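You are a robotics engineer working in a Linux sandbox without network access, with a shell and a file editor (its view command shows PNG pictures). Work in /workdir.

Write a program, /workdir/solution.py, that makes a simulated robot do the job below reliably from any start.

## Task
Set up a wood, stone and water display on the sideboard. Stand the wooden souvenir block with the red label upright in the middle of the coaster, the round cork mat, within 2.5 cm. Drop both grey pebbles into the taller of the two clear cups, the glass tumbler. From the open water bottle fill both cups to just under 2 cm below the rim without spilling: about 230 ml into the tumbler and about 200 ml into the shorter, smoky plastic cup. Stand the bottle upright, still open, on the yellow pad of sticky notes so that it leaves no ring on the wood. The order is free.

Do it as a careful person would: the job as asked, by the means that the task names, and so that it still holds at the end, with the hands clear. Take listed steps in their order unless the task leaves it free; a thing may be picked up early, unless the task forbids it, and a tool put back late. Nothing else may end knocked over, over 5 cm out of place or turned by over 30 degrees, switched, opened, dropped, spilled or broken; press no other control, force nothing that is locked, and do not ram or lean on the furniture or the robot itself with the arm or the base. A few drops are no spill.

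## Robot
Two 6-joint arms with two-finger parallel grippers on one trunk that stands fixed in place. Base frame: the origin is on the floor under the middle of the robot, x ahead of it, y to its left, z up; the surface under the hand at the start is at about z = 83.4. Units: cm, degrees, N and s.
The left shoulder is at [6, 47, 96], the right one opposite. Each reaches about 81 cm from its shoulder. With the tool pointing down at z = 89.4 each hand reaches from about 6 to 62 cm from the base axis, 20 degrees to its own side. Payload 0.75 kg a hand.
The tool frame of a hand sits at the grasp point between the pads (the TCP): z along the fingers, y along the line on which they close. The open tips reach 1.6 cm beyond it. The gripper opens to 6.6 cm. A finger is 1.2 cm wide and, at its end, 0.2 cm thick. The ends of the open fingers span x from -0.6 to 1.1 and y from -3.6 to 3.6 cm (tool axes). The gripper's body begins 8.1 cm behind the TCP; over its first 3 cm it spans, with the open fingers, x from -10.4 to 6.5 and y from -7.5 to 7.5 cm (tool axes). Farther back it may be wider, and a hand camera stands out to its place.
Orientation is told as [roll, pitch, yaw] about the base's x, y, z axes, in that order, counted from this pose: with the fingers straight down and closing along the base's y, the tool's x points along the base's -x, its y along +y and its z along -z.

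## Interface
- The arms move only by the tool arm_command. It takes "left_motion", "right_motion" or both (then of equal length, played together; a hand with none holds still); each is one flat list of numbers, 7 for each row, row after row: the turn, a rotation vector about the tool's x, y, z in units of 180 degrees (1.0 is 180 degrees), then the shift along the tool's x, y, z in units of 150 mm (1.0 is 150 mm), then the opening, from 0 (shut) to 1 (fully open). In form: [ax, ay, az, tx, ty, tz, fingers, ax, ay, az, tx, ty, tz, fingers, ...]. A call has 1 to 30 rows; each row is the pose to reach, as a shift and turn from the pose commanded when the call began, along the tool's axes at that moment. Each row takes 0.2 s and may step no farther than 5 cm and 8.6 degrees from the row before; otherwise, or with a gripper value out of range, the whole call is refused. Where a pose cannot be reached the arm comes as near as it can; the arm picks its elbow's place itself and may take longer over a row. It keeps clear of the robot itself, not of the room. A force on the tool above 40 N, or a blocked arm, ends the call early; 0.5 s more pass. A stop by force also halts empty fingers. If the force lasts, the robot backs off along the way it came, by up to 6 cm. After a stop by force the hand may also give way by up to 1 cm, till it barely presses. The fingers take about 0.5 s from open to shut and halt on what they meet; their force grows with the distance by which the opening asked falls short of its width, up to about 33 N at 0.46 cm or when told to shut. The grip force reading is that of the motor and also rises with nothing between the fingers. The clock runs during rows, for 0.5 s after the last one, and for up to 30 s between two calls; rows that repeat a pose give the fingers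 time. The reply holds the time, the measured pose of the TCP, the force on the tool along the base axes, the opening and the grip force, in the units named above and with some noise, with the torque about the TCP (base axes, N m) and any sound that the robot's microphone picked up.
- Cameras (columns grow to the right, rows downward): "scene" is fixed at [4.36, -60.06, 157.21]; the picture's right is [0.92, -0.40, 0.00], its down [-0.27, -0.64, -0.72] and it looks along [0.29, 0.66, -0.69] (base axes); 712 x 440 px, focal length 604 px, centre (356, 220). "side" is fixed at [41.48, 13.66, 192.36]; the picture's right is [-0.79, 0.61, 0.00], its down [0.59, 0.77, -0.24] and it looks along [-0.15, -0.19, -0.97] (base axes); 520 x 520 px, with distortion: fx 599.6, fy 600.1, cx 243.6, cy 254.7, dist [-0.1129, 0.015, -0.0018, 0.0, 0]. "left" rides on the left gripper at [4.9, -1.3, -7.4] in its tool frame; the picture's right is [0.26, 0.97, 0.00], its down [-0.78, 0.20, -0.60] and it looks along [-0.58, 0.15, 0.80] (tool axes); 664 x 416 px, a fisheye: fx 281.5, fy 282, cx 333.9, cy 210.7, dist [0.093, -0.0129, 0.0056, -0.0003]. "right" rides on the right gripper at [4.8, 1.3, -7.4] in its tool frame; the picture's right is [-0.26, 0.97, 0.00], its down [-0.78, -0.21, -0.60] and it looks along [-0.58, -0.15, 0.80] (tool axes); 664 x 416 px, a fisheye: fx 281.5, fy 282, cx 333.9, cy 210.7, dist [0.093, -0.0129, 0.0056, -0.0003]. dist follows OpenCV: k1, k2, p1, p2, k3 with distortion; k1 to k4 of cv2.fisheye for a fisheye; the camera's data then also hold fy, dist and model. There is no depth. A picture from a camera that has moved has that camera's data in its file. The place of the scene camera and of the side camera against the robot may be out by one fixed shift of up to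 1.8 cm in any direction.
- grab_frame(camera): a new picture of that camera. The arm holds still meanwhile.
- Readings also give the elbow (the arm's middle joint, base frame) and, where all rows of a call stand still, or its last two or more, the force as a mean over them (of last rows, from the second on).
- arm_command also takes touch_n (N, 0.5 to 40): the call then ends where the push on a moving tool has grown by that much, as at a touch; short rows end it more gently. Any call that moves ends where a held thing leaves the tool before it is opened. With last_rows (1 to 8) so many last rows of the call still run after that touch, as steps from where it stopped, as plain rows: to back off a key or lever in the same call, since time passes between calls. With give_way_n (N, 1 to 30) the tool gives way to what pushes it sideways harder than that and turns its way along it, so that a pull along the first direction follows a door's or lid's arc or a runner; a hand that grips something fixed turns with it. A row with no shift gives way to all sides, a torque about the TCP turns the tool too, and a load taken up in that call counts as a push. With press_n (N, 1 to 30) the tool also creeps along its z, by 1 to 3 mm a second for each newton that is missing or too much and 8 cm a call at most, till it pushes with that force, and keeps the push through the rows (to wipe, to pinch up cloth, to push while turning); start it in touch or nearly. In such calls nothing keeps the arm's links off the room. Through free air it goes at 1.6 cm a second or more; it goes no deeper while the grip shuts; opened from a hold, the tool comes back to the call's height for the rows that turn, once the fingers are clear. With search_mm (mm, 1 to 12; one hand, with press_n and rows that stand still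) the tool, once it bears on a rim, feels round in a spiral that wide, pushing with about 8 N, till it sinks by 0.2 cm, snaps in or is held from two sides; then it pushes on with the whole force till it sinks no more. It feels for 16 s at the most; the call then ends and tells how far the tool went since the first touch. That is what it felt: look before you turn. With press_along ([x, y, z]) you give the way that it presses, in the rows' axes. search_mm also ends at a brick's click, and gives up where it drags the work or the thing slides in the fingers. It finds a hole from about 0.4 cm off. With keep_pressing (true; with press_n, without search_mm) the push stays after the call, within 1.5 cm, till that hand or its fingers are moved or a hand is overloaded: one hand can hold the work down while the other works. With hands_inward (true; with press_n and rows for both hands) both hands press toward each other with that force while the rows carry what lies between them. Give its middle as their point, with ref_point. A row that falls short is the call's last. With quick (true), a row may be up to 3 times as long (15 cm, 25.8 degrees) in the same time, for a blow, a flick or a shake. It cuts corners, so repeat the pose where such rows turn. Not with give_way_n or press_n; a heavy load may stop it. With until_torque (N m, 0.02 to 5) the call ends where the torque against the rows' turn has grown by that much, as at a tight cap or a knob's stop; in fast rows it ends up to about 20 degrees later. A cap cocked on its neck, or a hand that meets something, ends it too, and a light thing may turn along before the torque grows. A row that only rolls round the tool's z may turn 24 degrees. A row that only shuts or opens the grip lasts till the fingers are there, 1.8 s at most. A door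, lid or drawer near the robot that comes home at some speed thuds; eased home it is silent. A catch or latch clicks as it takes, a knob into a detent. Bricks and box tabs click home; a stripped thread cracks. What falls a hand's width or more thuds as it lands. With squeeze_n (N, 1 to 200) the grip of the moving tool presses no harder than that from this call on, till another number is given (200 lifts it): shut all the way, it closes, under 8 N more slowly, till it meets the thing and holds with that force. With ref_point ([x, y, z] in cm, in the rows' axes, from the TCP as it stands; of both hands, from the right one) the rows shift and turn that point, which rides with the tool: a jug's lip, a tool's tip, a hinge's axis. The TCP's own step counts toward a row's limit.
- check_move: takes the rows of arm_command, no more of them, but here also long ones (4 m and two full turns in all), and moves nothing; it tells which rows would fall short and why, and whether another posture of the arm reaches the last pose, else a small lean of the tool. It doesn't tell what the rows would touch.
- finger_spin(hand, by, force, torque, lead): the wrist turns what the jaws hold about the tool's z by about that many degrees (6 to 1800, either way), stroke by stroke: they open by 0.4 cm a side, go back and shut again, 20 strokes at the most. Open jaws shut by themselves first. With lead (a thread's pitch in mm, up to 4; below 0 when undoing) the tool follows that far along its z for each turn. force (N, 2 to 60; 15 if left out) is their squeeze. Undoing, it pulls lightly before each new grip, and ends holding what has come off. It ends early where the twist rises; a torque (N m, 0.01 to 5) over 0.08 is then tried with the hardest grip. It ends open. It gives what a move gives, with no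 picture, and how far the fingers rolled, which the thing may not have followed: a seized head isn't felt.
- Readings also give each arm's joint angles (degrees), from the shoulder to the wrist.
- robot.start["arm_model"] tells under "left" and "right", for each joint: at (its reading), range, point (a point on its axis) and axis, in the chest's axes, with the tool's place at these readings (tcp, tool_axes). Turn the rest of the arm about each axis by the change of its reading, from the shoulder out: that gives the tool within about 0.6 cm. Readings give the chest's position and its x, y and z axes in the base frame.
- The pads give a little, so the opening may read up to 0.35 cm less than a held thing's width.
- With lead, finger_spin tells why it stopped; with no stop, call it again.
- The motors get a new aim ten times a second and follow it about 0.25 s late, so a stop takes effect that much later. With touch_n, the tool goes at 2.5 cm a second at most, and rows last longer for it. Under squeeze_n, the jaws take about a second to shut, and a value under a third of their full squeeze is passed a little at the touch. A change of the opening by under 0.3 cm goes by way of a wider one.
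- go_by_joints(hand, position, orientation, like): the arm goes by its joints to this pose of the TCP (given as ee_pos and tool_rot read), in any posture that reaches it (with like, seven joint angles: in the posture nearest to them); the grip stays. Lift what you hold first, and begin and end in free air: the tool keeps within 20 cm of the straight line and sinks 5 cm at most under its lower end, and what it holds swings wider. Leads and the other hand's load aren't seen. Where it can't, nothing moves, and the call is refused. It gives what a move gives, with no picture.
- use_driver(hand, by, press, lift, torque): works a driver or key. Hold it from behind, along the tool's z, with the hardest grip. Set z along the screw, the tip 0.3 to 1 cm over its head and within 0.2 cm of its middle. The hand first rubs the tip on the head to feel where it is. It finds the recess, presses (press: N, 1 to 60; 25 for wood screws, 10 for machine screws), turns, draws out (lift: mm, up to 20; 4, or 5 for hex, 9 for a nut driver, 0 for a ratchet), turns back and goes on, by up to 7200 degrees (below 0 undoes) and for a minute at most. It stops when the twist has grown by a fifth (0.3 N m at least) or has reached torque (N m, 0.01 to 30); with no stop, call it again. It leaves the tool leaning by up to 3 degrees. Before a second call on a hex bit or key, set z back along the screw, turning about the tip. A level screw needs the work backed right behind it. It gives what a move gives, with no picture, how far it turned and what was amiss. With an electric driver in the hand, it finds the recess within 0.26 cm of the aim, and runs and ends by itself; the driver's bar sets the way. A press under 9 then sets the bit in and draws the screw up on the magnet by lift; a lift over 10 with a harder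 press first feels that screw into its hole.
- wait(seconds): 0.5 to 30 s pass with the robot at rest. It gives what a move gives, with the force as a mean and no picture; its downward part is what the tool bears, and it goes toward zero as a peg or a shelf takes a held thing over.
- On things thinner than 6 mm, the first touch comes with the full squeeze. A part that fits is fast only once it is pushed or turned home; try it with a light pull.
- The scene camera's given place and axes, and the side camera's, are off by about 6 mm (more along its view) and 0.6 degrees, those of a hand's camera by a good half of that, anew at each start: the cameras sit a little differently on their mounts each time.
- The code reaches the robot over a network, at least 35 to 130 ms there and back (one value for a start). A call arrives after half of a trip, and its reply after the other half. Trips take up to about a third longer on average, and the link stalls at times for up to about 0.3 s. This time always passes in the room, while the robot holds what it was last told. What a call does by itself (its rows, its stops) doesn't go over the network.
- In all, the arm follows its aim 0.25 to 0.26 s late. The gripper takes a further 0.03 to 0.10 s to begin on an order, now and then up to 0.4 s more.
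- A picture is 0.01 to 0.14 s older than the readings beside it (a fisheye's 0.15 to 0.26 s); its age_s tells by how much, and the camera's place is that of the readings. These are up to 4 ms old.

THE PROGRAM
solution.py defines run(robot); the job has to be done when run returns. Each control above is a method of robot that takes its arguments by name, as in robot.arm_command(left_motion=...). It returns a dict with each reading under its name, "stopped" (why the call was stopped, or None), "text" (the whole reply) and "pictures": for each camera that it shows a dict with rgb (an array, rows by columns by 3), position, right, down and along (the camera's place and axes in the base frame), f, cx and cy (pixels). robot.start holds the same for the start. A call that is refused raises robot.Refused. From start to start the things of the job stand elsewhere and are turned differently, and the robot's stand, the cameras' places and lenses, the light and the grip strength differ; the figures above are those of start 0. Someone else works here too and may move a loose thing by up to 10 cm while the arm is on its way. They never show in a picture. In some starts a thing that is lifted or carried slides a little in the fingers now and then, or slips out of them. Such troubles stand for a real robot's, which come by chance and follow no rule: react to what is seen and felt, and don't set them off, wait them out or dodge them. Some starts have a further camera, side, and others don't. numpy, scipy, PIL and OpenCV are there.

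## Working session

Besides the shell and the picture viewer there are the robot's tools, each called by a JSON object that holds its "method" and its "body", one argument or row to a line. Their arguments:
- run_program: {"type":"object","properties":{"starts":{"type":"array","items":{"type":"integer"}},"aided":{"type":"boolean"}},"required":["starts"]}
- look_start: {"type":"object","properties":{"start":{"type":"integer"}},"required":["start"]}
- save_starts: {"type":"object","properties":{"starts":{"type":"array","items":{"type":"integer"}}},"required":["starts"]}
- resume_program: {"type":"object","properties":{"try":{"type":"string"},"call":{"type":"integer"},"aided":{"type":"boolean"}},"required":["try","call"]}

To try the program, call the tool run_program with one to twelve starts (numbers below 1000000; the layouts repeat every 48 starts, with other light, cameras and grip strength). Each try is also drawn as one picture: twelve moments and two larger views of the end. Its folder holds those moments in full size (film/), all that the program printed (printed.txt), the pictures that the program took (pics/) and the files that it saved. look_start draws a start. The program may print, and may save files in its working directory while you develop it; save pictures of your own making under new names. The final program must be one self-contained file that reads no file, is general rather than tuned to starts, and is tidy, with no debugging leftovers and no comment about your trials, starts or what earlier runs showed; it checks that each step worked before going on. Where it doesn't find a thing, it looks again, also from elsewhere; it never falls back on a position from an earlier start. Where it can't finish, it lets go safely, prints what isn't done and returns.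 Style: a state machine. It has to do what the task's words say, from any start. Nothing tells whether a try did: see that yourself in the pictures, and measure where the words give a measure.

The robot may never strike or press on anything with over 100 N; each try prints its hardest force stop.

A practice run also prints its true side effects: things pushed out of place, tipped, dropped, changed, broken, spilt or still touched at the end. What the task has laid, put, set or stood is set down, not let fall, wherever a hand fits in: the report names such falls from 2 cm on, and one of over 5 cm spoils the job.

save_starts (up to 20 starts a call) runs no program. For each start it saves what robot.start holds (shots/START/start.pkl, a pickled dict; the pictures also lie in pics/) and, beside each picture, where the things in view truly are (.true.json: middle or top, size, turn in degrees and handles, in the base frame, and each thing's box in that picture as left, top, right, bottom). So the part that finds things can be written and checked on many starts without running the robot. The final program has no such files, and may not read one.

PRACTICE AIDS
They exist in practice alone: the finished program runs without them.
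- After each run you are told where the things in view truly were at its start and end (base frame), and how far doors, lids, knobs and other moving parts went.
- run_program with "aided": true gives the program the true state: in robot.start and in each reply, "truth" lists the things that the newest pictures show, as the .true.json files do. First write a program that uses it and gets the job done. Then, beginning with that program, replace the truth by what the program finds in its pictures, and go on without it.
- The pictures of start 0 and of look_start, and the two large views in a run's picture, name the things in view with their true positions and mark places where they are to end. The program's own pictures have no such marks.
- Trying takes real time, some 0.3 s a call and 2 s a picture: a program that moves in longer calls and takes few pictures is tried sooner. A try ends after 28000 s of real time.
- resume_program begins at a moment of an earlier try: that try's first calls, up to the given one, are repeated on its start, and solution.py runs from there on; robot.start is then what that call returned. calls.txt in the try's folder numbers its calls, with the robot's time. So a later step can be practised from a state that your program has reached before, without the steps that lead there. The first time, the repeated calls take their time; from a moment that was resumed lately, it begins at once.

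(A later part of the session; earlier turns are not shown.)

```bash
cd /workdir; cat dev/mock.py | head -220
```

```text
# kinematic mock: python dev/mock.py starts(seq like 0-47 or 3,5) seed [v] [move] [slip]
import os
os.environ['OMP_NUM_THREADS']=os.environ['OPENBLAS_NUM_THREADS']='1'
exec(open('/workdir/dev/lib.py').read())
import traceback, multiprocessing, builtins
cv2.setNumThreads(1)
M=dict()
def out(*a):
    M['log'].append(' '.join(str(x) for x in a))
    if M['v']: builtins.print(*a)
def print(*a): out('!!',*a); M['said'].append(M['state']+':'+str(a[0]))
class Refused(Exception): pass
class FakeRobot:
    Refused=Refused
    def __init__(s,st): s.start=st
class FakeView:
    def __init__(s,hand):
        s.side=hand.side; s.tcp,s.tool=hand.pose; s.camera=hand.mount.carried(s.tcp,s.tool); s.truth={k:v.copy() for k,v in M['truth'].items() if k not in M['held'].values()}
    def hiding(s,*a): return s
    def sees(s,name):
        if name not in s.truth: return False
        c=SHAPES[kind_of(name)].contours(s.truth[name][None],s.camera.place)[0][0]
        return ((np.linalg.norm(c-s.camera.place,axis=1)<62)&(np.abs(s.camera.pixels(c)-s.camera.centre)<s.camera.centre-4).all(1)).mean()>.3
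calibrate_mount=lambda m,rgb:m
def calibrate_arms(views): return {s:np.zeros(6) for s in SHOULDERS}
Hand.view_of=lambda h,p:FakeView(h)
def look(h,still=True):
    if still: h.rest(.7)
    M['pics']+=1; return FakeView(h)
Hand.look=look
def noise(sd): return M['rng'].normal(0,sd,2)
def survey(S,views):
    S.places={k:p+np.r_[noise(.3),0] for k,p in M['truth'].items()}
    if M['rng'].random()<.7: S.places['pebble 1'],S.places['pebble 2']=S.places['pebble 2'],S.places['pebble 1']; T=M['truth']; T['pebble 1'],T['pebble 2']=T['pebble 2'],T['pebble 1']
Scene.survey=survey
def spot(S,name,view):
    if not view.sees(name) or flat_distance(view.truth[name],S.places[name])>(7 if name=='block' else 2.2): return None
    p=view.truth[name]+np.r_[noise(.2),0]
    return on_table(p,S.base_of(name,p)),about(2,p[2])
Scene.spot=spot
def refind(S,name,views,reach,unturned=False):
    if any(v.sees(name) for v in views) and flat_distance(M['truth'][name],S.places[name])<reach:
        S.places[name]=M['truth'][name]+np.r_[noise(.25),0]; return True
    return False
Scene.refind=refind
Scene.pebbles_inside=lambda S,v:M['inside']
def check_grip(h,view):
    if not M.get('slid'):
        M['slid']=True; o,a=h.grip; r=M['rng']; t=turn(np.radians(r.normal(0,[1,3,1]))); h.grip=(t@(o-a[:,2]*abs(r.normal(0,.6))),t@a)
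Hand.check_grip=check_grip
WIDTH={'bottle':5.9,'pebble':2.1}
def command(h,aims,**k):
    if not np.isfinite(aims).all(): raise Exception('nan')
    P,A,_=forward(h.side,np.vstack([h.aim,aims]))
    if len(aims)>30 or np.linalg.norm(np.diff(P,axis=0),axis=1).max()>5 or np.degrees(np.linalg.norm(turn_of(A[1:]@np.swapaxes(A[:-1],1,2)),axis=1)).max()>8.6: out('ROW TOO LONG'); M['said'].append('ROW')
    spare=np.degrees(np.minimum(aims-JOINT_RANGES[:,0],JOINT_RANGES[:,1]-aims).min())
    if spare<-.5 or np.abs(aims[:,4]).min()<.12: M['said'].append('LIMIT %s %.0f q5 %.0f'%(M['state'],spare,np.degrees(np.abs(aims[:,4]).min())))
    M['t']+=.2*len(aims)+.6; M['calls']+=1; job=M['job']
    body=h.body; skip=list(M['held'].values())+M['near']
    for n,p in M['truth'].items():
        if n in skip or (n=='tumbler' and M['state']=='drop_pebble' and flat_distance(P[-1],p)<2.5 and flat_distance(P[0],p)<4): continue
        if M['state']=='survey' and n=='chest': continue
        g=(Obstacles({n:p}).distance(body.centres(aims))-body.radii).min()
        if g<M['gap'][0] and not (n in('coaster','pad') and h.load): M['gap']=(round(float(g),1),n,M['state'],h.side)
    g=(Obstacles({},job.other(h).room).distance(body.centres(aims))-body.radii).min()
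    if g<M['gap'][0]: M['gap']=(round(float(g),1),'arm',M['state'],h.side)
    if h.load=='bottle' and M['state'] not in('pour','check_level'):
        B=A@h.grip[1]; M['pitch']=max(M['pitch'],np.abs(np.degrees(np.arcsin((A[:,:,1]*np.cross(B[:,:,2],UP)).sum(1)))).max()); M['tilt']=max(M['tilt'],np.degrees(np.arccos(B[:,2,2].clip(-1,1))).max())
    h.aim=aims[-1]; h.readings=aims[-1].copy(); h.time=M['t']; tcp=h.pose[0]
    if M['held'].get(h.side):
        n=M['held'][h.side]
        if h.opening>h.width+.3 or (M['slip'] and h.load and M['rng'].random()<M['slip']):
            del M['held'][h.side]; o,a=h.held_pose()
            if h.load: out('SLIP',n); M['said'].append('(slip)'); o=o+np.r_[noise(1.5),0]; M['slip']=0
            M['truth'][n]=np.r_[o[:2],np.radians(heading_of(a[:,0]))]; M['near']=M['near']+[n]
            if kind_of(n)=='pebble' and flat_distance(o,M['truth']['tumbler'])<3: M['inside']+=1; del M['truth'][n]
            h.width=h.opening
    elif h.opening==0 and h.width>0:
        n=min((n for n in M['truth'] if kind_of(n) in('block','bottle','pebble')),key=lambda n:flat_distance(M['truth'][n],tcp))
        if flat_distance(M['truth'][n],tcp)<5: M['held'][h.side]=n; M['slid']=False; h.width=WIDTH.get(kind_of(n),1.0 if tcp[2]>TABLE+8 else 5.0)
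        else: h.width=0.
    else: h.width=h.opening
    if h.load and not h.holds: raise Trouble(f'the {h.load} slipped out of the fingers')
Hand.command=command
def take_posture(h,j): h.readings=j.copy(); h.aim,h.target,h.halted=j,j,False; M['t']+=2; M['calls']+=1
Hand.take_posture=take_posture
def touch_down(h,place,axes,early,*a,**k): h.line(place+(early+.4)*UP,axes,step=1.); h.line(place,axes); M['t']+=8
Hand.touch_down=touch_down
class Gauge:
    levels=None
    def __init__(s,*a): pass
    def scores(s,v,room): pass
def pour(job):
    job.tip(70,3.); job.tip(90 if job.task=='tumbler' else 100,8.); job.tip(80,8.); job.tip(45,4.); job.water.poured[job.task][:]=volume_at(job.task,RIMS[job.task][0]-FREEBOARD); M['t']+=30; M['filled'].append(job.task)
    return job.check_level
Job.pour=pour; Water.weigh=Water.run=lambda *a,**k:None
_heads=head_table(); head_table=lambda:_heads
def shove():
    name=M['move']; T=M['truth']
    for _ in range(200):
        p=T[name]+np.r_[heading_vector(M['rng'].uniform(0,360))[:2]*M['rng'].uniform(4,10),0]
        if p[0]>T['wall'][0]-32 and Obstacles(wo(T,name)).distance(on_table(p,.2)[None])[0]>FOOTPRINTS[kind_of(name)]+(3 if name=='block' else 1.5): T[name]=p; M['said'].append(f'(moved {name})'); break
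    M['move']=None
def state(n):
    f=getattr(Job,n)
    def g(job):
        M['state']=n; M['job']=job; out('%5.0f'%M['t'],'==',n,job.task)
        if n.startswith(('pick','drop')): M['near']=[TASKS[job.task][1]] if n.startswith('pick') else []
        elif n in('aim_bottle','place_bottle','place_block','finish'): M['near']=[]
        if M['move'] and job.task and M['move'] in TASKS[job.task][1:] and M['move'] not in M['held'].values() and n.startswith(('pick','place','drop','aim')): shove()
        if len(M['log'])>1500: raise Exception('endless')
        return f(job)
    g.__name__=n; setattr(Job,n,g)
for n in 'survey recover pick_block place_block pick_pebble drop_pebble check_pebble pick_bottle aim_bottle pour check_level place_bottle check_stand put_back finish'.split():
    if hasattr(Job,n): state(n)
_or=Choice.or_trouble
def or_trouble(c,what):
    out('      choice',what,'cost %.1f'%c.cost,np.round(c.values,2),'q',np.degrees(c.joints[0]).round(0)); M['cost']=max(M['cost'],(round(c.cost),what)); return _or(c,what)
Choice.or_trouble=or_trouble
def one(a):
    s,seed=a; rng=np.random.default_rng(s+1000*seed); T=true_places(s)
    if 'lid' not in T: T['lid']=T['chest']+[-3.7,-59.8,0]
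    for n in NEEDED: T[n]=T[n]+np.r_[rng.normal(0,.25,2),0]
    T['lamp']=np.array([T['wall'][0]-8.3,min(-48.5,T['lid'][1]-4.5,min(T[n][1] for n in NEEDED)-12),0])
    M.update(rng=rng,truth=T,first=dict(T),held={},near=[],log=[],said=[],t=0,calls=0,pics=0,inside=0,gap=(9,),cost=(0,''),v='v' in sys.argv,state='',filled=[],pitch=0,tilt=0,
             slip=.03*('slip' in sys.argv),move=NEEDED[rng.integers(8)] if 'move' in sys.argv else None)
    t0=time.process_time(); st=load(int(rng.integers(60)) if seed else s)[0]
    try: job=M['job']=Job(FakeRobot(st)); job.run()
    except Exception: M['said'].append(traceback.format_exc())
    ok=M['inside']==2 and len(set(M['filled']))==2 and flat_distance(T['block'],T['coaster'])<2.5 and flat_distance(T['bottle'],T['pad'])<1.5 and not M['held']
    said=[]; [said.append(x) for x in M['said'] if x not in said]
    return ok,M['gap'][0],len(M['said']),'%2d/%d %s t%3.0f cpu%3.0f pics%2d pitch%2.0f tilt%2.0f gap%s cost%s %d %s'%(s,seed,'ok  ' if ok else 'FAIL',M['t'],time.process_time()-t0,M['pics'],M['pitch'],M['tilt'],M['gap'],M['cost'],len(M['said']),' | '.join(x for x in said if 'Not done' not in x).replace('Trouble: ','').replace('the ','')[:300])
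def seq(a): return [x for p in a.split(',') for x in (range(int(p.split('-')[0]),int(p.split('-')[-1])+1))]
if __name__=='__main__':
    jobs=[(s,k) for k in seq(sys.argv[2]) for s in seq(sys.argv[1])]; bad=0
    with multiprocessing.Pool(2) as P:
        for ok,gap,said,line in (P.imap(one,jobs) if len(jobs)>1 else map(one,jobs)):
            bad+=not ok
            if 'q' not in sys.argv or not ok or gap<0 or said>('move' in sys.argv or 'slip' in sys.argv)*3: builtins.print(line,flush=True)
    builtins.print('failed',bad,'of',len(jobs))
```

```bash
cd /workdir; cat src/40_shapes.py; cat dev/lib.py
```

```text
# ---------------------------------------------------------------- what the things look like

BRIGHTER = np.array([1.2, 1.2, 0.6])
REDDER = np.array([4.0, -4.0, 0.0])
YELLOWER = np.array([1.5, 1.5, -3.0])


def ring(radius, height, count, opaque=False):
    """A level circle as points, tangents and the ways from which they can be seen."""
    points, tangents = circle(radius, height, count)
    return points, tangents, np.cross(tangents, UP) * opaque


def face(corners, normal, spacing):
    points, tangents = polyline(corners, spacing, closed=True)
    return points, tangents, np.tile(np.array(normal, float), (len(points), 1))


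def level_corners(half_x, half_y, height):
    return [(half_x * i, half_y * j, height) for i, j in ((-1, -1), (1, -1), (1, 1), (-1, 1))]


def front_corners(x, right, left, low, high):
    return [(x, right, low), (x, left, low), (x, left, high), (x, right, high)]


def box(y, half_x, half_y, low, high, spacing):
    """The top and the sides of a box."""
    bottom, top = (np.array(level_corners(half_x, half_y, height)) + [0, y, 0] for height in (low, high))
    return [face(top, UP, spacing)] + [face([bottom[k - 1], bottom[k], top[k], top[k - 1]],
                                            np.cross(top[k] - top[k - 1], UP), spacing) for k in range(4)]


def border(corners, spacing=1.5):
    return polyline(corners, spacing, closed=True)[0]


def dots(radius, height, count=12):
    return circle(radius, height, count)[0]


class Shape:
    """A thing's edges and contrasts in its own frame. A pose is x, y and the turn about the vertical.

    curves: edges fixed on the thing. profiles: heights and radii of round parts, whose outline depends on the view.
    contrasts: pairs of points, the way in which the first differ in colour from the second, and whence that shows.
    period: the turn after which it looks the same, or 0 for a round thing.
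    """

    def __init__(self, curves, profiles=(), contrasts=(), period=0.0, spacing=0.9):
        self.curves, self.period = joined(*curves), period
        self.wobble = span(0.135, 0.045) if period else [0.0]
        self.contrasts = [(*contrast, UP)[:4] for contrast in contrasts]
        pieces = [polyline([(r, 0, h) for h, r in profile], spacing) for profile in profiles]
        self.slopes = joined(*pieces) if pieces else None
        self.middle = UP * np.concatenate([part[0][:, 2] for part in curves + pieces]).mean()

    def contours(self, poses, eye):
        """Points, tangents and visibility of the edges, for each pose, as seen from a place."""
        origins = on_table(poses)[:, None]
        spin = np.swapaxes(about(2, poses[:, 2]), 1, 2)
        points, tangents, normals = (part @ spin for part in self.curves)
        points = points + origins
        seen = ((eye - points) * normals).sum(-1) >= 0
        if self.slopes is None:
            return points, tangents, seen
        (radius, _, height), (flare, _, rise) = self.slopes[0].T, self.slopes[1].T
        to_eye = eye - origins
        distance = np.hypot(to_eye[..., 0], to_eye[..., 1]) + 1e-6
        toward = to_eye * [1, 1, 0] / distance[..., None]
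        cosine = (radius + flare / rise * (to_eye[..., 2] - height)) / distance
        sine = np.sqrt(np.maximum(1 - cosine ** 2, 0))
        points, tangents, seen = [points], [tangents], [seen]
        for hand in (-1, 1):
            outward = toward * cosine[..., None] + hand * np.cross(UP, toward) * sine[..., None]
            points.append(origins + outward * radius[:, None] + UP * height[:, None])
            tangents.append(outward * flare[:, None] + UP * rise[:, None])
            seen.append(sine > 0.3)
        return np.concatenate(points, 1), np.concatenate(tangents, 1), np.concatenate(seen, 1)

    def edge_sums(self, view, poses, spread):
        """How well a view's edges run along the thing's, summed over the share of them that it shows, and that share."""
        points, tangents, seen = self.contours(poses, view.camera.place)
        uv, normals = view.camera.outline(points, tangents)
        shares = (seen & view.shows(uv)) / np.maximum(seen.sum(1, keepdims=True), 1)
        return np.array([(edge_agreement(view.field(spread), uv, normals) * shares).sum(1), shares.sum(1)])

    def contrast_sums(self, view, poses):
        """The same for the contrasts."""
        origins, spin = on_table(poses), np.swapaxes(about(2, poses[:, 2]), 1, 2)
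        facing = [(unit(view.camera.place - origins) * (whence @ spin)).sum(1) > 0.12 for *_, whence in self.contrasts]
        sums = np.zeros((2, len(poses)))
        for (inner, outer, way, _), faces in zip(self.contrasts, facing):
            a, b = (view.camera.pixels(points @ spin + origins[:, None]) for points in (inner, outer))
            shares = (view.shows(a) & view.shows(b)) * (faces / np.maximum(sum(facing), 1) / len(inner))[:, None]
            sums += (np.tanh((sample(view.colours, a) - sample(view.colours, b)) @ way) * shares).sum(1), shares.sum(1)
        return sums

    def likeness(self, views, poses, slack, by_contrast=0.5):
        """About 0 where the views show nothing of the kind, up to 1 where they show the thing within slack of a pose."""
        edges, contrasts = np.zeros((2, 2, len(poses)))
        by_contrast = by_contrast if self.contrasts else 0.0
        middles = on_table(poses) + self.middle
        for view in views:
            camera = view.camera
            ranges = np.linalg.norm(middles - camera.place, axis=1)
            framed = (np.abs(camera.pixels(middles) - camera.centre) < camera.centre + 60).all(1)
            near = np.flatnonzero(framed & (ranges < SIGHT_RANGE))
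            for part in np.array_split(near, len(near) // 1000 + 1) if len(near) else ():
                if by_contrast < 1:
                    spread = np.round(2 * slack * camera.focal[0] / np.median(ranges[near])) / 2
                    edges[:, part] += self.edge_sums(view, poses[part], np.clip(spread, 1.2, 6))
                if by_contrast > 0:
                    contrasts[:, part] += self.contrast_sums(view, poses[part])
        means = [total / (shown + 0.2 * np.sqrt(len(views))) for total, shown in (edges, contrasts)]
        return (1 - by_contrast) * means[0] + by_contrast * means[1]


class Stone(Shape):
    """A grey ellipsoid."""

    def __init__(self, half_axes):
        super().__init__([ring(1.0, half_axes[2], 20)])
        self.half_axes, self.wobble = np.array(half_axes), np.arange(6) * np.pi / 6

    def contours(self, poses, eye):
        middles, stretch = on_table(poses) + self.middle, about(2, poses[:, 2]) * self.half_axes
        sight = unit(np.linalg.solve(stretch, (eye - middles)[..., None])[..., 0])
        across = unit(np.cross(sight, [0.6, 0.8, 0.0]))
        plane = np.stack([across, np.cross(sight, across), 0 * sight], 1) @ np.swapaxes(stretch, 1, 2)
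        points, tangents, _ = self.curves
        return middles[:, None] + points @ plane, tangents @ plane, np.ones((len(poses), len(points)), bool)

    def edge_sums(self, view, poses, spread):
        """Whatever is as warm in colour as wood or brass counts against it."""
        total, shown = super().edge_sums(view, poses, spread)
        red, _, blue = sample(view.colours, view.camera.pixels(on_table(poses) + self.middle)).T
        return np.array([total - 0.4 * shown * np.clip((red - blue - 0.22) / 0.25, 0, 1), shown])


SIGHT_RANGE = 58.0
TUMBLER_RIM, CUP_RIM = (9.2, 3.88), (7.5, 3.7)
BOTTLE_PROFILE = [(0.6, 3.15), (13.2, 3.15), (14.3, 2.95), (18.9, 1.28)]
BOTTLE_HEIGHT, MOUTH_RADIUS = 21.3, 1.15
COASTER_HEIGHT, PAD_HEIGHT, PEBBLE_HEIGHT = 0.6, 1.0, 1.3
HEADSTOCK_Y = -3.9
LABEL = border(front_corners(-2.5, -3.6, 3.6, 1.4, 2.6))
OVER_LABEL = border(level_corners(0.6, 3.6, 4)) - 1.3 * AHEAD
BLOCK_TOP = border(level_corners(1.8, 4.3, 4), 2.2)

SHAPES = {
    "coaster": Shape([ring(4.97, 0.5, 40)], contrasts=[(dots(4.2, 0.6), dots(5.9, 0.3), BRIGHTER),
                                                       (dots(2.5, 0.6), dots(6.5, 0.3), BRIGHTER)]),
    "pad": Shape([face(level_corners(3.8, 3.8, 0.75), UP, 0.8)], period=np.pi / 2,
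                 contrasts=[(dots(3.0, 1.0), dots(6.2, 0.5), YELLOWER + BRIGHTER / 3),
                            (dots(2.2, 1.0), dots(6.6, 0.5), YELLOWER + BRIGHTER / 3)]),
    "block": Shape([*box(0, 2.5, 5, 0, 4, 0.9), face(front_corners(-2.5, -4.6, 4.6, 0.4, 3.6), -AHEAD, 1.2),
                    *box(HEADSTOCK_Y, 0.5, 1.2, 8.4, 12.5, 1.0), *box(HEADSTOCK_Y, 0.45, 0.8, 4.0, 8.4, 1.5)[1::2]],
                   period=2 * np.pi,
                   contrasts=[(LABEL, OVER_LABEL, REDDER, -AHEAD),
                              (LABEL * [-1, 1, 1], OVER_LABEL * [-1, 1, 1], -REDDER, AHEAD),
                              (BLOCK_TOP, BLOCK_TOP * [3.0, 1.7, 0.5], BRIGHTER)]),
    "tumbler": Shape([ring(TUMBLER_RIM[1], TUMBLER_RIM[0], 44), ring(3.4, 0.1, 24, opaque=True)],
                     [[(1.0, 3.55), (8.6, 3.9)]]),
    "cup": Shape([ring(CUP_RIM[1], CUP_RIM[0], 36), ring(3.2, 0.1, 24, opaque=True)], [[(0.6, 3.25), (7.2, 3.72)]]),
    "bottle": Shape([ring(radius, height, count, opaque=True) for radius, height, count in (
        (2.9, 0.2, 20), (3.15, 6.22, 20), (3.15, 6.6, 16), (3.15, 11.35, 28), (1.55, 19.85, 16), (1.55, 20.2, 16))],
        [BOTTLE_PROFILE]),
    "pebble": Stone((1.27, 1.03, PEBBLE_HEIGHT / 2)),
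    "lid": Shape([ring(1.55, 1.0, 20)], contrasts=[(dots(0.9, 1.3), dots(2.8, 0.6), YELLOWER)]),
    "wall": Shape([face([(0, -16, 0), (0, 16, 0)], UP, 1.0)],
                  contrasts=[(border([(3, -16, 0), (3, 16, 0)]), border([(-1.2, -16, 0), (-1.2, 16, 0)]), BRIGHTER)]),
    "lamp": Shape([face(front_corners(0, -0.7, 0.7, 2, 30), (0, 0, 0), 1.5)],
                  contrasts=[(border([(0, y, 2), (0, y, 30)]), border([(0, 0, 2), (0, 0, 30)]), BRIGHTER) for y in (-2.2, 2.2)]),
    "trophy": Shape([ring(2.95, 3.0, 16)], [[(0.3, 3.0), (2.6, 3.0)], [(4.0, 1.8), (7.0, 0.55), (9.5, 0.85), (11.0, 0.4), (15.0, 0.4)]],
                    contrasts=[(dots(1.0, 17.3, 8), dots(3.2, 17.3, 8), YELLOWER), (dots(1.0, 4.6, 8), dots(3.0, 4.6, 8), YELLOWER)]),
    "chest": Shape([face(front_corners(-6.75, -11, 11, 0.2, 12), (0, 0, 0), 1.2)],
                   contrasts=[(border(front_corners(-6.75, -9.5, 9.5, 2, 10.5), 3), border(front_corners(-6.75, -9.5, 9.5, 2, 10.5), 3) * [1, 1.35, 1.9] - [0, 0, 5.6], REDDER)]),
}


def peaks(spots, scores, apart, count):
    """The numbers of the best spots that lie apart from each other."""
    chosen, scores = [], scores.copy()
    for _ in range(count):
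        chosen.append(np.argmax(scores))
        scores[np.linalg.norm(spots - spots[chosen[-1]], axis=1) < apart] = -np.inf
    return chosen


def search(shape, views, places, count=6, yaw=None):
    """The likeliest poses of a thing near the places, and near a yaw if one is given, with their likeness."""
    turns = np.arange(0, shape.period - 0.01, np.pi / 12) if yaw is None else yaw + span(np.pi / 4, np.pi / 12)
    if shape.period:
        coarse = places[::3]
        poses = np.c_[np.repeat(coarse, len(turns[::2]), 0), np.tile(turns[::2], len(coarse))]
        seeds = poses[peaks(poses[:, :2], shape.likeness(views, poses, 0, by_contrast=1), 3.0, count)]
    else:
        poses = np.c_[places, np.zeros(len(places))]
        seeds = poses[peaks(places, shape.likeness(views, poses, 0.33), 2.5, count)]
    found = []
    for pose in seeds:
        for reach, step in ((3.0, 1.0), (1.0, 0.5)) if shape.period else ():
            poses = [pose[0], pose[1], 0] + grid(span(reach, step), span(reach, step), turns)
            pose = poses[np.argmax(shape.likeness(views, poses, 0.7 * step))]
        poses = pose + grid(span(0.6, 0.15), span(0.6, 0.15), shape.wobble)
        scores = shape.likeness(views, poses, 0.16)
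        found.append((float(scores.max()), poses[np.argmax(scores)]))
    return sorted(found, key=lambda entry: -entry[0])


def fit(shape, view, origin, axes, pivot, doubt, reach):
    """Lay a thing's edges on those of one picture. Gives its origin and axes as that hand sees them.

    doubt: how far it may be turned about the pivot (radians) and shifted, and moved and turned on its own base.
    reach: how far from the guess its edges may lie, in cm.
    """
    scale = np.repeat(doubt, (3, 3, 2, 1))

    def posed(x):
        swing, shift, (dx, dy, spin) = turn(x[:3] * scale[:3]), x[3:6] * scale[3:6], x[6:] * scale[6:]
        return pivot + swing @ (origin + axes @ [dx, dy, 0] - pivot) + shift, swing @ axes @ about(2, spin)

    x = np.zeros(9)
    distance = np.linalg.norm(origin + axes @ shape.middle - view.camera.place)
    for pixels in np.geomspace(max(reach * view.camera.focal[0] / distance, 3.0), 2.0, 5):
        camera = view.within(*posed(x)).camera
        points, tangents, seen = (part[0] for part in shape.contours(np.zeros((1, 3)), camera.place))
        uv, normals = camera.outline(points, tangents)
        seen = seen & view.shows(uv)
        points, uv, normals, steps = points[seen] - TABLE * UP, uv[seen], normals[seen], span(pixels, 0.25)
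        if len(points) < 6:
            break
        strength = edge_strength(view.tensor, uv[:, None] + normals[:, None] * steps[:, None], normals[:, None])
        best = (np.sqrt(strength) * np.exp(-0.5 * (steps / pixels) ** 2)).argmax(1)
        found = uv + normals * steps[best, None]
        weight = np.minimum(strength.max(1) / 0.03, 1) * (best > 0) * (best < len(steps) - 1)

        def misfit(x):
            place, spin = posed(x)
            errors = ((view.camera.pixels(place + points @ spin.T) - found) * normals).sum(1) / max(pixels / 3, 1.0)
            return np.r_[0.6 * weight * errors / np.sqrt(1 + errors ** 2 / 3), x]

        x = least_squares(misfit, x, max_nfev=10).x
    return posed(x)


def best_fit(shape, view, frames, poses, pivot, doubt):
    """Likeness, origin and axes of a thing's best fit to a close view, tried at poses in each of some frames."""
    scores = np.concatenate([shape.likeness([view.within(*frame)], poses, 0.25, 0.2) for frame in frames])
    origins = np.concatenate([origin + poses[:, :2] @ axes[:, :2].T for origin, axes in frames])
    spins = np.concatenate([axes @ about(2, poses[:, 2]) for _, axes in frames])
    spots, astray = np.c_[origins, 8 * spins[:, 0]], np.linalg.norm(origins - np.median(origins, 0), axis=1)
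    chosen = set(peaks(spots, scores, 0.8, 4) + peaks(spots, scores - 0.12 * astray, 0.45, 5))
    fits = [fit(shape, view, origins[k], spins[k], pivot, doubt, 0.35) for k in chosen]
    scores = [shape.likeness([view.within(*frame)], np.zeros((1, 3)), 0.08, 0.2)[0] for frame in fits]
    return max(scores), *fits[int(np.argmax(scores))]
import sys,glob,pickle,json,os,time
sys.path.insert(0,'/workdir/dev')
exec(''.join(open(f).read() for f in sorted(glob.glob('/workdir/src/*.py'))))
from mont import mont
from tl import load
np.set_printoptions(precision=2,suppress=True,linewidth=170)
def reading_axes(a): return Rotation.from_euler('xyz',a,degrees=True).as_matrix()@TOOL_DOWN
def given_mount(st,h):
    C=Camera(st['pictures'][h]); Rt=reading_axes(st[h+'_tool_rot'])
    return C.posed(Rt.T@(C.place-st[h+'_ee_pos']),Rt.T@C.axes)
def load_survey(d):
    rec=pickle.load(open(d+'/rec.pkl','rb')); st=rec[0]
    for h in('left','right'):
        j=json.load(open(f'{d}/pics/000_{h}.json')); j['rgb']=cv2.imread(f'{d}/pics/000_{h}.png')[:,:,::-1]; st['pictures'][h]=j
    return st,rec
def truth_of(s):
    _,th=load(s%48); return th
def draw(im,uv,col=(0,0,255),k=1):
    for u,v in np.reshape(uv,(-1,2)):
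        if 0<=(u+.5)*k<im.shape[1]-1 and 0<=(v+.5)*k<im.shape[0]-1: im[int((v+.5)*k),int((u+.5)*k)]=col
def survey_views(d,skip=('rshut','r7','r8','l3','l4')):
    st,rec=load_survey(d); V=[]
    for h in('right','left'):
        m=given_mount(st,h); Ps=[(r['pictures'][h],r['extra']['tag']) for r in rec[1:] if h in r['pictures'] and r['extra']['tag'] not in skip]
        c=calibrate_mount(m,[p['rgb'] for p,_ in Ps[:2]]); mask=finger_mask(c,6.6,4)
        for p,tag in Ps+[(st['pictures'][h],h[0]+'s')]:
            C=Camera(p); Rt=C.axes@m.axes.T; tcp=C.place-Rt@m.place
            v=View(h,inverse(h,tcp,Rt,1)[0],c,np.ascontiguousarray(p['rgb']),mask); v.tag=tag; V.append(v)
    return V
def ortho(V,P,stat=np.nanmedian):
    import warnings; warnings.simplefilter('ignore'); S=[]
    for v in V:
        uv=v.camera.pixels(P); im=sample(v.rgb[:,:,::-1].astype(np.float32),uv); im[~v.shows(uv)|(np.linalg.norm(P-v.camera.place,axis=-1)>60)]=np.nan; S.append(im)
    return np.nan_to_num(stat(S,0)).astype(np.uint8)
def cached_views(s):
    V=[]
    for side,j,md,rgb,mask,p,a,tag in pickle.load(open(f'/workdir/v/views{s}.pkl','rb')):
        m=Camera.__new__(Camera); m.__dict__.update(md); v=View(side,j,m,rgb,mask); v.camera=v.camera.posed(p,a); v.tag=tag
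        v.tool=a@m.axes.T; v.tcp=p-v.tool@m.place; V.append(v)
    return V
LAY=pickle.load(open('/workdir/v/layouts.pkl','rb'))
def ticks(im,k,r0,c0,step=1):
    im=np.ascontiguousarray(im)
    for i in np.arange(r0%(k*step),im.shape[0],k*step):
        for j in np.arange(c0%(k*step),im.shape[1],k*step):
            cv2.circle(im,(int(j),int(i)),1+(i==r0 or j==c0),(0,255,0),-1) if (i==r0 or j==c0 or ((i-r0)%(5*k)==0 and (j-c0)%(5*k)==0)) else im.__setitem__((int(i),int(j)),(0,255,0))
    return im
def true_places(s):
    l=LAY[s%48]; P={n:np.r_[l[n],0] for n in('coaster','tumbler','cup','bottle','pad','lid','chest') if np.isfinite(l[n]).all()}
    P['block']=np.r_[l['block']+[0,.9],0]; P['pad'][2]=np.radians(l['padyaw']); P['trophy']=np.r_[l['chest']+[-.7,-15.7],0]; P['wall']=np.array([l['chest'][0]+8.3,0,0])
    for i,p in enumerate(l['pebbles']): P[f'pebble {i+1}']=np.r_[p[0],0]
    return P
def wo(P,*n): return {k:v for k,v in P.items() if k not in n}
TRUE_NAMES = {'block': 'wooden souvenir block', 'bottle': 'water bottle', 'cup': 'clear pen cup', 'pad': 'sticky notes', 'trophy': 'brass trophy', 'chest': 'keepsake chest'}
class Run:
    def __init__(s,d):
        s.d=d=glob.glob('/workdir/runs/'+d)[0]; s.log=pickle.load(open(d+'/log.pkl','rb')); s.recs=s.log['views']; s.start=int(d.split('start')[1]); s.name=d.split('/')[-1]
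        s.files=[f for f in sorted(glob.glob(d+'/pics/*.png')) if not os.path.basename(f).startswith('000')]; s.events=s.log['events']
    def view(s,i):
        r=s.recs[i]; f=s.files[r['pic']] if r['pic']>=0 else s.d+'/pics/000_%s.png'%r['side']
        m=Camera.__new__(Camera); m.__dict__.update(r['mount'])
        v=View(r['side'],r['joints'],m,np.ascontiguousarray(cv2.imread(f)[:,:,::-1]),finger_mask(m,r['width'],4)); v.locate(r['offsets']); v.rec=r; v.number=i
        if 'place' in r: v.camera=v.camera.posed(r['place'],r['axes']); v.tool=r['axes']@m.axes.T; v.tcp=r['place']-v.tool@m.place
        return v
    def survey(s): return [s.view(i) for i,r in enumerate(s.recs) if 'place' in r]
def true_frame(v,name,near=None):
    c=[t for t in v.rec['truth'] or [] if t['name']==TRUE_NAMES.get(name,kind_of(name)) and 'centre' in t]
    if not c: return None
    near=v.rec['places'].get(name,c[0]['centre']) if near is None else near
    t=min(c,key=lambda t:flat_distance(t['centre'],near)); p=np.array(t['centre'][:2]+[t['foot_top_z'][0]],float); a=about(2,np.radians(t['yaw']+90*(name=='block')))
    if name=='block': p+=a@[0,.9,0]
    return p,a
def overlay(v,name=None,frame=None,im=None,col=(0,255,0),k=1):
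    if im is None:
        im=(255*(v.rgb[:,:,::-1]/255.)**.75).astype(np.uint8); im=cv2.resize(im,None,fx=k,fy=k,interpolation=cv2.INTER_CUBIC)
    if name and frame:
        cam=v.within(*frame).camera; P,T,seen=SHAPES[kind_of(name)].contours(np.zeros((1,3)),cam.place); uv=cam.pixels(P[0][seen[0]])
        for p in uv[v.shows(uv)]: cv2.circle(im,tuple(int((c+.5)*k) for c in p),1,col,-1)
    return im
```

```bash
cd /workdir; cat src/10_view.py; grep -h refind runs/01[3-9]*/dev.txt | grep -v "refind block\|refind bottle" | cut -c1-170 | head -60
```

```text
# ---------------------------------------------------------------- pictures

def sample(image, uv):
    """Bilinear samples of an image at pixels of any array shape; zero outside."""
    flat = np.asarray(uv, np.float32).reshape(-1, 2)
    count = len(flat)
    flat = np.concatenate([flat, np.zeros((-count % 1024, 2), np.float32)]).reshape(-1, 1024, 2)
    out = cv2.remap(image, flat, None, cv2.INTER_LINEAR)
    return out.reshape((-1,) + image.shape[2:])[:count].reshape(np.shape(uv)[:-1] + image.shape[2:])


class Camera:
    """A hand's fisheye camera at a place, with its axes as the columns of a matrix."""

    def __init__(self, picture):
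        self.place = np.array(picture["position"], float)
        self.axes = turn(turn_of(np.array([picture[k] for k in ("right", "down", "along")], float).T))
        self.focal = np.array([picture["f"], picture.get("fy", picture["f"])], float)
        self.centre = np.array([picture["cx"], picture["cy"]], float)
        self.dist = [float(k) for k in picture["dist"][:4]]
        self.size = picture["rgb"].shape[:2]

    def posed(self, place, axes):
        other = copy.copy(self)
        other.place, other.axes = place, axes
        return other

    def _stretch(self, angle):
        k, a2 = self.dist, angle * angle
        return 1 + a2 * (k[0] + a2 * (k[1] + a2 * (k[2] + a2 * k[3])))

    def pixels(self, points):
        local = (np.asarray(points) - self.place) @ self.axes
        radius = np.hypot(local[..., 0], local[..., 1]) + 1e-9
        angle = np.minimum(np.arctan2(radius, local[..., 2]), 1.6)
        return local[..., :2] * (angle * self._stretch(angle) / radius)[..., None] * self.focal + self.centre

    def rays(self, uv):
        m = (np.asarray(uv, float) - self.centre) / self.focal
        radius = np.hypot(m[..., 0], m[..., 1]) + 1e-9
        angle = radius
        for _ in range(8):
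            angle = radius / self._stretch(angle)
        return np.concatenate([m * (np.sin(angle) / radius)[..., None], np.cos(angle)[..., None]], -1) @ self.axes.T

    def ground(self, uv, height=0.0):
        """Where pixels meet the level plane at a height over the sideboard."""
        ray = self.rays(uv)
        return self.place + ray * ((TABLE + height - self.place[2]) / np.minimum(ray[..., 2], -1e-3))[..., None]

    def carried(self, place, axes):
        """This camera, given in a tool's frame, with the tool at a pose."""
        return self.posed(place + axes @ self.place, axes @ self.axes)

    def outline(self, points, tangents):
        """Pixels and picture normals of points on curves."""
        uv = self.pixels(points)
        along = unit(self.pixels(points + 0.05 * tangents) - uv)
        return uv, np.stack([-along[..., 1], along[..., 0]], -1)


def log_colours(rgb):
    """The picture's logarithm, whose differences hardly depend on the light."""
    return np.log(rgb.astype(np.float32) + 14.0)


def edge_tensor(log):
    """Products of the colour gradients, with the grey ones counting most."""
    log = cv2.GaussianBlur(log, (0, 0), 0.7)
    grey = log.mean(2, keepdims=True)
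    log = grey + 0.6 * (log - grey)
    gx, gy = cv2.Scharr(log, -1, 1, 0, scale=1 / 32), cv2.Scharr(log, -1, 0, 1, scale=1 / 32)
    return np.dstack([(gx * gx).mean(2), (gx * gy).mean(2), (gy * gy).mean(2)])


def edge_strength(tensor, uv, normals):
    """How fast the picture changes along the normals."""
    t = sample(tensor, uv)
    nx, ny = normals[..., 0], normals[..., 1]
    return np.sqrt(np.maximum(t[..., 0] * nx * nx + 2 * t[..., 1] * nx * ny + t[..., 2] * ny * ny, 0))


def edge_field(tensor, spread, floor):
    """The edges' directions as doubled-angle vectors of length up to one."""
    t = cv2.GaussianBlur(tensor, (0, 0), spread)
    energy = t[..., 0] + t[..., 2] + floor ** 2
    return np.dstack([(t[..., 0] - t[..., 2]) / energy, 2 * t[..., 1] / energy])


def edge_agreement(field, uv, normals):
    """From -1 to 1: how well the picture's edges run along an outline. Texture gives about 0."""
    f = sample(field, uv)
    nx, ny = normals[..., 0], normals[..., 1]
    return f[..., 0] * (nx * nx - ny * ny) + f[..., 1] * 2 * nx * ny


def grid(*axes):
    return np.stack(np.meshgrid(*axes, indexing="ij"), -1).reshape(-1, len(axes))


def span(reach, step):
    count = int(round(reach / step))
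    return np.arange(-count, count + 1) * step


# A finger's corners in tool axes; y counts from its pad.
FINGER_EDGES = (
    [(2.14, 2.04, -3.64), (0.82, 0.15, 1.92)],
    [(0.82, 0.0, 1.92), (0.17, -0.1, 1.39), (-2.44, 0.61, -5.05)],
    [(-1.6, 0.66, -5.33), (0.41, 0.06, -0.21), (1.15, 0.5, -4.2), (1.9, 0.64, -4.95)],
    [(1.8, 0.64, -5.42), (-1.6, 0.66, -5.33)],
)
FINGER_SOLIDS = (
    [(0.82, 0.0, 1.92), (0.82, 0.2, 1.92), (0.17, -0.1, 1.39), (2.14, 2.04, -3.64), (1.83, 0.62, -3.49),
     (-2.44, 0.61, -5.05), (-2.4, 0.61, -5.6), (-2.4, 2.4, -5.6)],
    [(x, y, z) for y in (0.62, 2.5) for x, z in
     ((1.9, -3.55), (2.5, -4.1), (2.72, -4.8), (2.55, -5.4), (2.0, -5.75), (-1.7, -5.75))],
    [(x, y, z) for y in (0.62, 2.5) for x in (-1.7, 2.0) for z in (-5.7, -8.0)],
)


def at_opening(points, side, opening):
    return (np.asarray(points, float) + [-0.05, opening / 2, -0.22]) * [1, side, 1]


def finger_mask(mount, opening, margin):
    """Where a hand's camera sees past its own fingers and inside the lens's circle."""
    mask = np.zeros(mount.size, np.uint8)
    cv2.circle(mask, tuple(int(c) for c in mount.centre), 338, 1, -1)
    for side in (-1, 1):
        for solid in FINGER_SOLIDS:
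            corners = at_opening(solid, side, opening)
            share = np.linspace(0, 1, 7)[:, None, None, None]
            chords = (corners[:, None] * share + corners[None] * (1 - share)).reshape(-1, 3)
            cv2.fillConvexPoly(mask, cv2.convexHull(np.round(mount.pixels(chords)).astype(np.int32)), 0)
    mask[:2] = mask[-2:] = mask[:, :2] = mask[:, -2:] = 0
    return cv2.erode(mask, cv2.getStructuringElement(cv2.MORPH_ELLIPSE, (2 * margin + 1,) * 2))


def calibrate_mount(mount, rgb):
    """The camera's true place on the hand, from where it shows the open fingers."""
    tensor = edge_tensor(log_colours(rgb))
    points, tangents = joined(*[polyline(at_opening(edge, side, FULL_OPENING), 0.25)
                                for edge in FINGER_EDGES for side in (-1, 1)])
    field = edge_field(tensor, 2.5, 0.02)
    shifts = grid(*[span(0.72, 0.08)] * 3)
    _, normals = mount.outline(points, tangents)
    best = shifts[np.argmax(edge_agreement(field, mount.pixels(points - shifts[:, None]), normals).mean(1))]
    for step in (0.03, 0.01):
        shifts = best + grid(*[span(4 * step, step)] * 3)
        strength = edge_strength(tensor, mount.pixels(points - shifts[:, None]), normals)
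        best = shifts[np.argmax(np.sqrt(strength).mean(1))]
    return mount.posed(mount.place + best, mount.axes)


100 202.3    refind pebble 1 [18, 19]  0.59[ 52.8 -30.7   0. ] 0.32[ 38.  -17.8   0. ] 0.26[ 47.9 -19.    0. ]; -> [ 52.81 -30.72   0.  ] truth [ 53.  -30.8  83.4]
165 303.4    refind pebble 2 [26, 27, 28]  0.38[ 36.7 -15.9   0. ] 0.34[ 18.5 -10.8   0. ] 0.29[18.7 -7.3  0. ]; -> [ 36.65 -15.9    0.  ] truth [ 32.4 -10.   84.1]
179 334.3    refind pebble 2 [30, 31]  0.27[ 29.8 -21.6   0. ] 0.25[ 26.8 -23.5   0. ]; -> [ 29.75 -21.6    0.  ] truth [ 28.6 -10.6  84.3]
191 353.4    refind pebble 2 [33, 34]  0.29[ 25.7 -25.9   0. ] 0.24[ 23.8 -20.7   0. ] 0.23[ 19.1 -21.    0. ]; -> [ 25.7  -25.95   0.  ] truth [ 28.6 -10.6  84.3]
204 381.1    refind pebble 2 [36, 37]  0.33[ 19.7 -29.7   0. ] 0.32[ 31.1 -14.1   0. ] 0.24[ 37.6 -22.3   0. ]; -> [ 19.7 -29.7   0. ] truth [ 28.6 -10.6  84.3]
116 252.8    refind pebble 2 [20, 21]  0.52[29.5 -8.3  0. ] 0.27[ 22.6 -18.2   0. ] 0.26[ 19.3 -13.7   0. ]; -> [29.45 -8.3   0.  ] truth [29.8 -8.4 83.4]
116 188.9    refind pebble 1 [19, 20, 21]  0.38[ 18.4 -24.8   0. ] 0.35[ 24.5 -25.3   0. ] 0.35[ 26.2 -25.9   0. ]; -> [ 18.38 -24.83   0.  ] truth [ 29.  -20.2  84.6]
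129 211.8    refind pebble 1 [23, 24]  0.31[ 28.6 -23.8   0. ] 0.28[ 29.2 -28.1   0. ] 0.28[ 18.5 -20.2   0. ]; -> [ 28.58 -23.78   0.  ] truth [ 29.  -20.2  84.6]
145 235.0    refind pebble 1 [26, 27]  0.27[ 19.  -16.7   0. ] 0.26[ 20.8 -19.    0. ] 0.24[ 25.1 -26.    0. ]; -> [ 18.98 -16.73   0.  ] truth [ 29.  -20.2  84.6]
157 249.9    refind pebble 1 [29, 30]  0.34[ 29.6 -10.    0. ] 0.30[ 24.5 -26.9   0. ] 0.27[22.7 -9.4  0. ]; -> [29.63 -9.98  0.  ] truth [ 29.  -20.2  84.6]
271 360.6    refind pad [53, 54]  0.76[ 55.3 -33.5   1.4] 0.63[ 53.9 -33.3   1.3] 0.60[ 55.1 -34.5  -0. ]; -> [ 55.25 -33.5    1.4 ] truth [ 55.1 -31.9  83.4]
    if reach and self.scene.refind(name, [self.uncovered(view, name) for view in views], reach, len(views) < 4):
TypeError: _refind() takes 5 positional arguments but 6 were given
    if reach and self.scene.refind(name, [self.uncovered(view, name) for view in views], reach, len(views) < 4):
TypeError: _refind() takes 5 positional arguments but 6 were given
    if reach and self.scene.refind(name, [self.uncovered(view, name) for view in views], reach, len(views) < 4):
TypeError: _refind() takes 5 positional arguments but 6 were given
    if reach and self.scene.refind(name, [self.uncovered(view, name) for view in views], reach, len(views) < 4):
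TypeError: _refind() takes 5 positional arguments but 6 were given
    if reach and self.scene.refind(name, [self.uncovered(view, name) for view in views], reach, len(views) < 4):
TypeError: _refind() takes 5 positional arguments but 6 were given
    if reach and self.scene.refind(name, [self.uncovered(view, name) for view in views], reach, len(views) < 4):
TypeError: _refind() takes 5 positional arguments but 6 were given
    if reach and self.scene.refind(name, [self.uncovered(view, name) for view in views], reach, len(views) < 4):
TypeError: _refind() takes 5 positional arguments but 6 were given
    if reach and self.scene.refind(name, [self.uncovered(view, name) for view in views], reach, len(views) < 4):
TypeError: _refind() takes 5 positional arguments but 6 were given
161 207.4    refind pebble 2 [27, 28, 29] ; -> [29.56 -9.73  0.  ] truth [29.3 -9.4 84.6]
101 142.2    refind tumbler [20, 21]  0.34[ 35. -11.   0.]; -> [ 35. -11.   0.] truth [ 35.3 -11.5  83.4]
189 258.3    refind pebble 2 [31, 32]  0.53[ 29.7 -26.3   1.6]; -> [ 29.68 -26.28   1.57] truth [ 30.  -26.2  83.4]
220 296.2    refind pebble 2 [36, 37]  0.55[ 32.1 -23.8   1.6]; -> [ 32.07 -23.84   1.57] truth [ 32.5 -23.4  83.4]
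227 279.3    refind cup [44, 45]  0.49[54.8 -4.2  0. ]; -> [54.8  -4.25  0.  ] truth [54.  -4.2 83.4]
250 335.5    refind cup [48, 49]  0.51[ 54.8 -10.4   0. ]; -> [ 54.8 -10.4   0. ] truth [ 55.3 -11.2  83.4]
269 361.0    refind cup [54, 55]  0.57[ 55.1 -11.    0. ] 0.28[54.2 -9.8  0. ]; -> [ 55.1 -11.    0. ] truth [ 55.3 -11.2  83.4]
117 162.5    refind pebble 1 [20, 21] ; -> [ 25.12 -15.77   2.01] truth [ 16.6 -30.    0. ]
120 168.9    refind pebble 1 [20, 21, 22] ; -> [ 25.12 -15.77   2.01] truth [ 16.6 -30.    0. ]
123 172.2    refind pebble 1 [20, 21, 22, 23]  0.41[ 29.9 -35.3   0.5]; -> [ 29.92 -35.27   0.52] truth [ 16.6 -30.    0. ]
136 195.5    refind pebble 1 [25, 26]  0.40[ 40.9 -40.8   2.1]; -> [ 40.87 -40.82   2.09] truth [ 42.4 -20.2  83.4]
148 212.9    refind pebble 1 [28, 29] ; -> [ 40.87 -40.82   2.09] truth [ 42.4 -20.2  83.4]
151 219.6    refind pebble 1 [28, 29, 30] ; -> [ 40.87 -40.82   2.09] truth [ 42.4 -20.2  83.4]
154 225.7    refind pebble 1 [28, 29, 30, 31] ; -> [ 40.87 -40.82   2.09] truth [ 42.4 -20.2  83.4]
157 230.4    refind pebble 1 [28, 29, 30, 31, 32] ; -> [ 40.87 -40.82   2.09] truth [ 42.4 -20.2  83.4]
197 276.2    refind tumbler [37, 38]  0.31[ 34.4 -19.4   0. ]; -> [ 34.4 -19.4   0. ] truth [ 37.1 -14.8  83.4]
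207 289.9    refind tumbler [40, 41]  0.37[ 37.3 -15.2   0. ]; -> [ 37.25 -15.2    0.  ] truth [ 37.1 -14.8  83.4]
241 317.3    refind cup [47, 48]  0.56[49.  -7.7  0. ]; -> [48.95 -7.7   0.  ] truth [47.9 -7.  83.4]
264 333.1    refind cup [50, 51]  0.56[ 59.2 -20.6   0. ]; -> [ 59.15 -20.6    0.  ] truth [ 59.5 -21.5  83.4]
```

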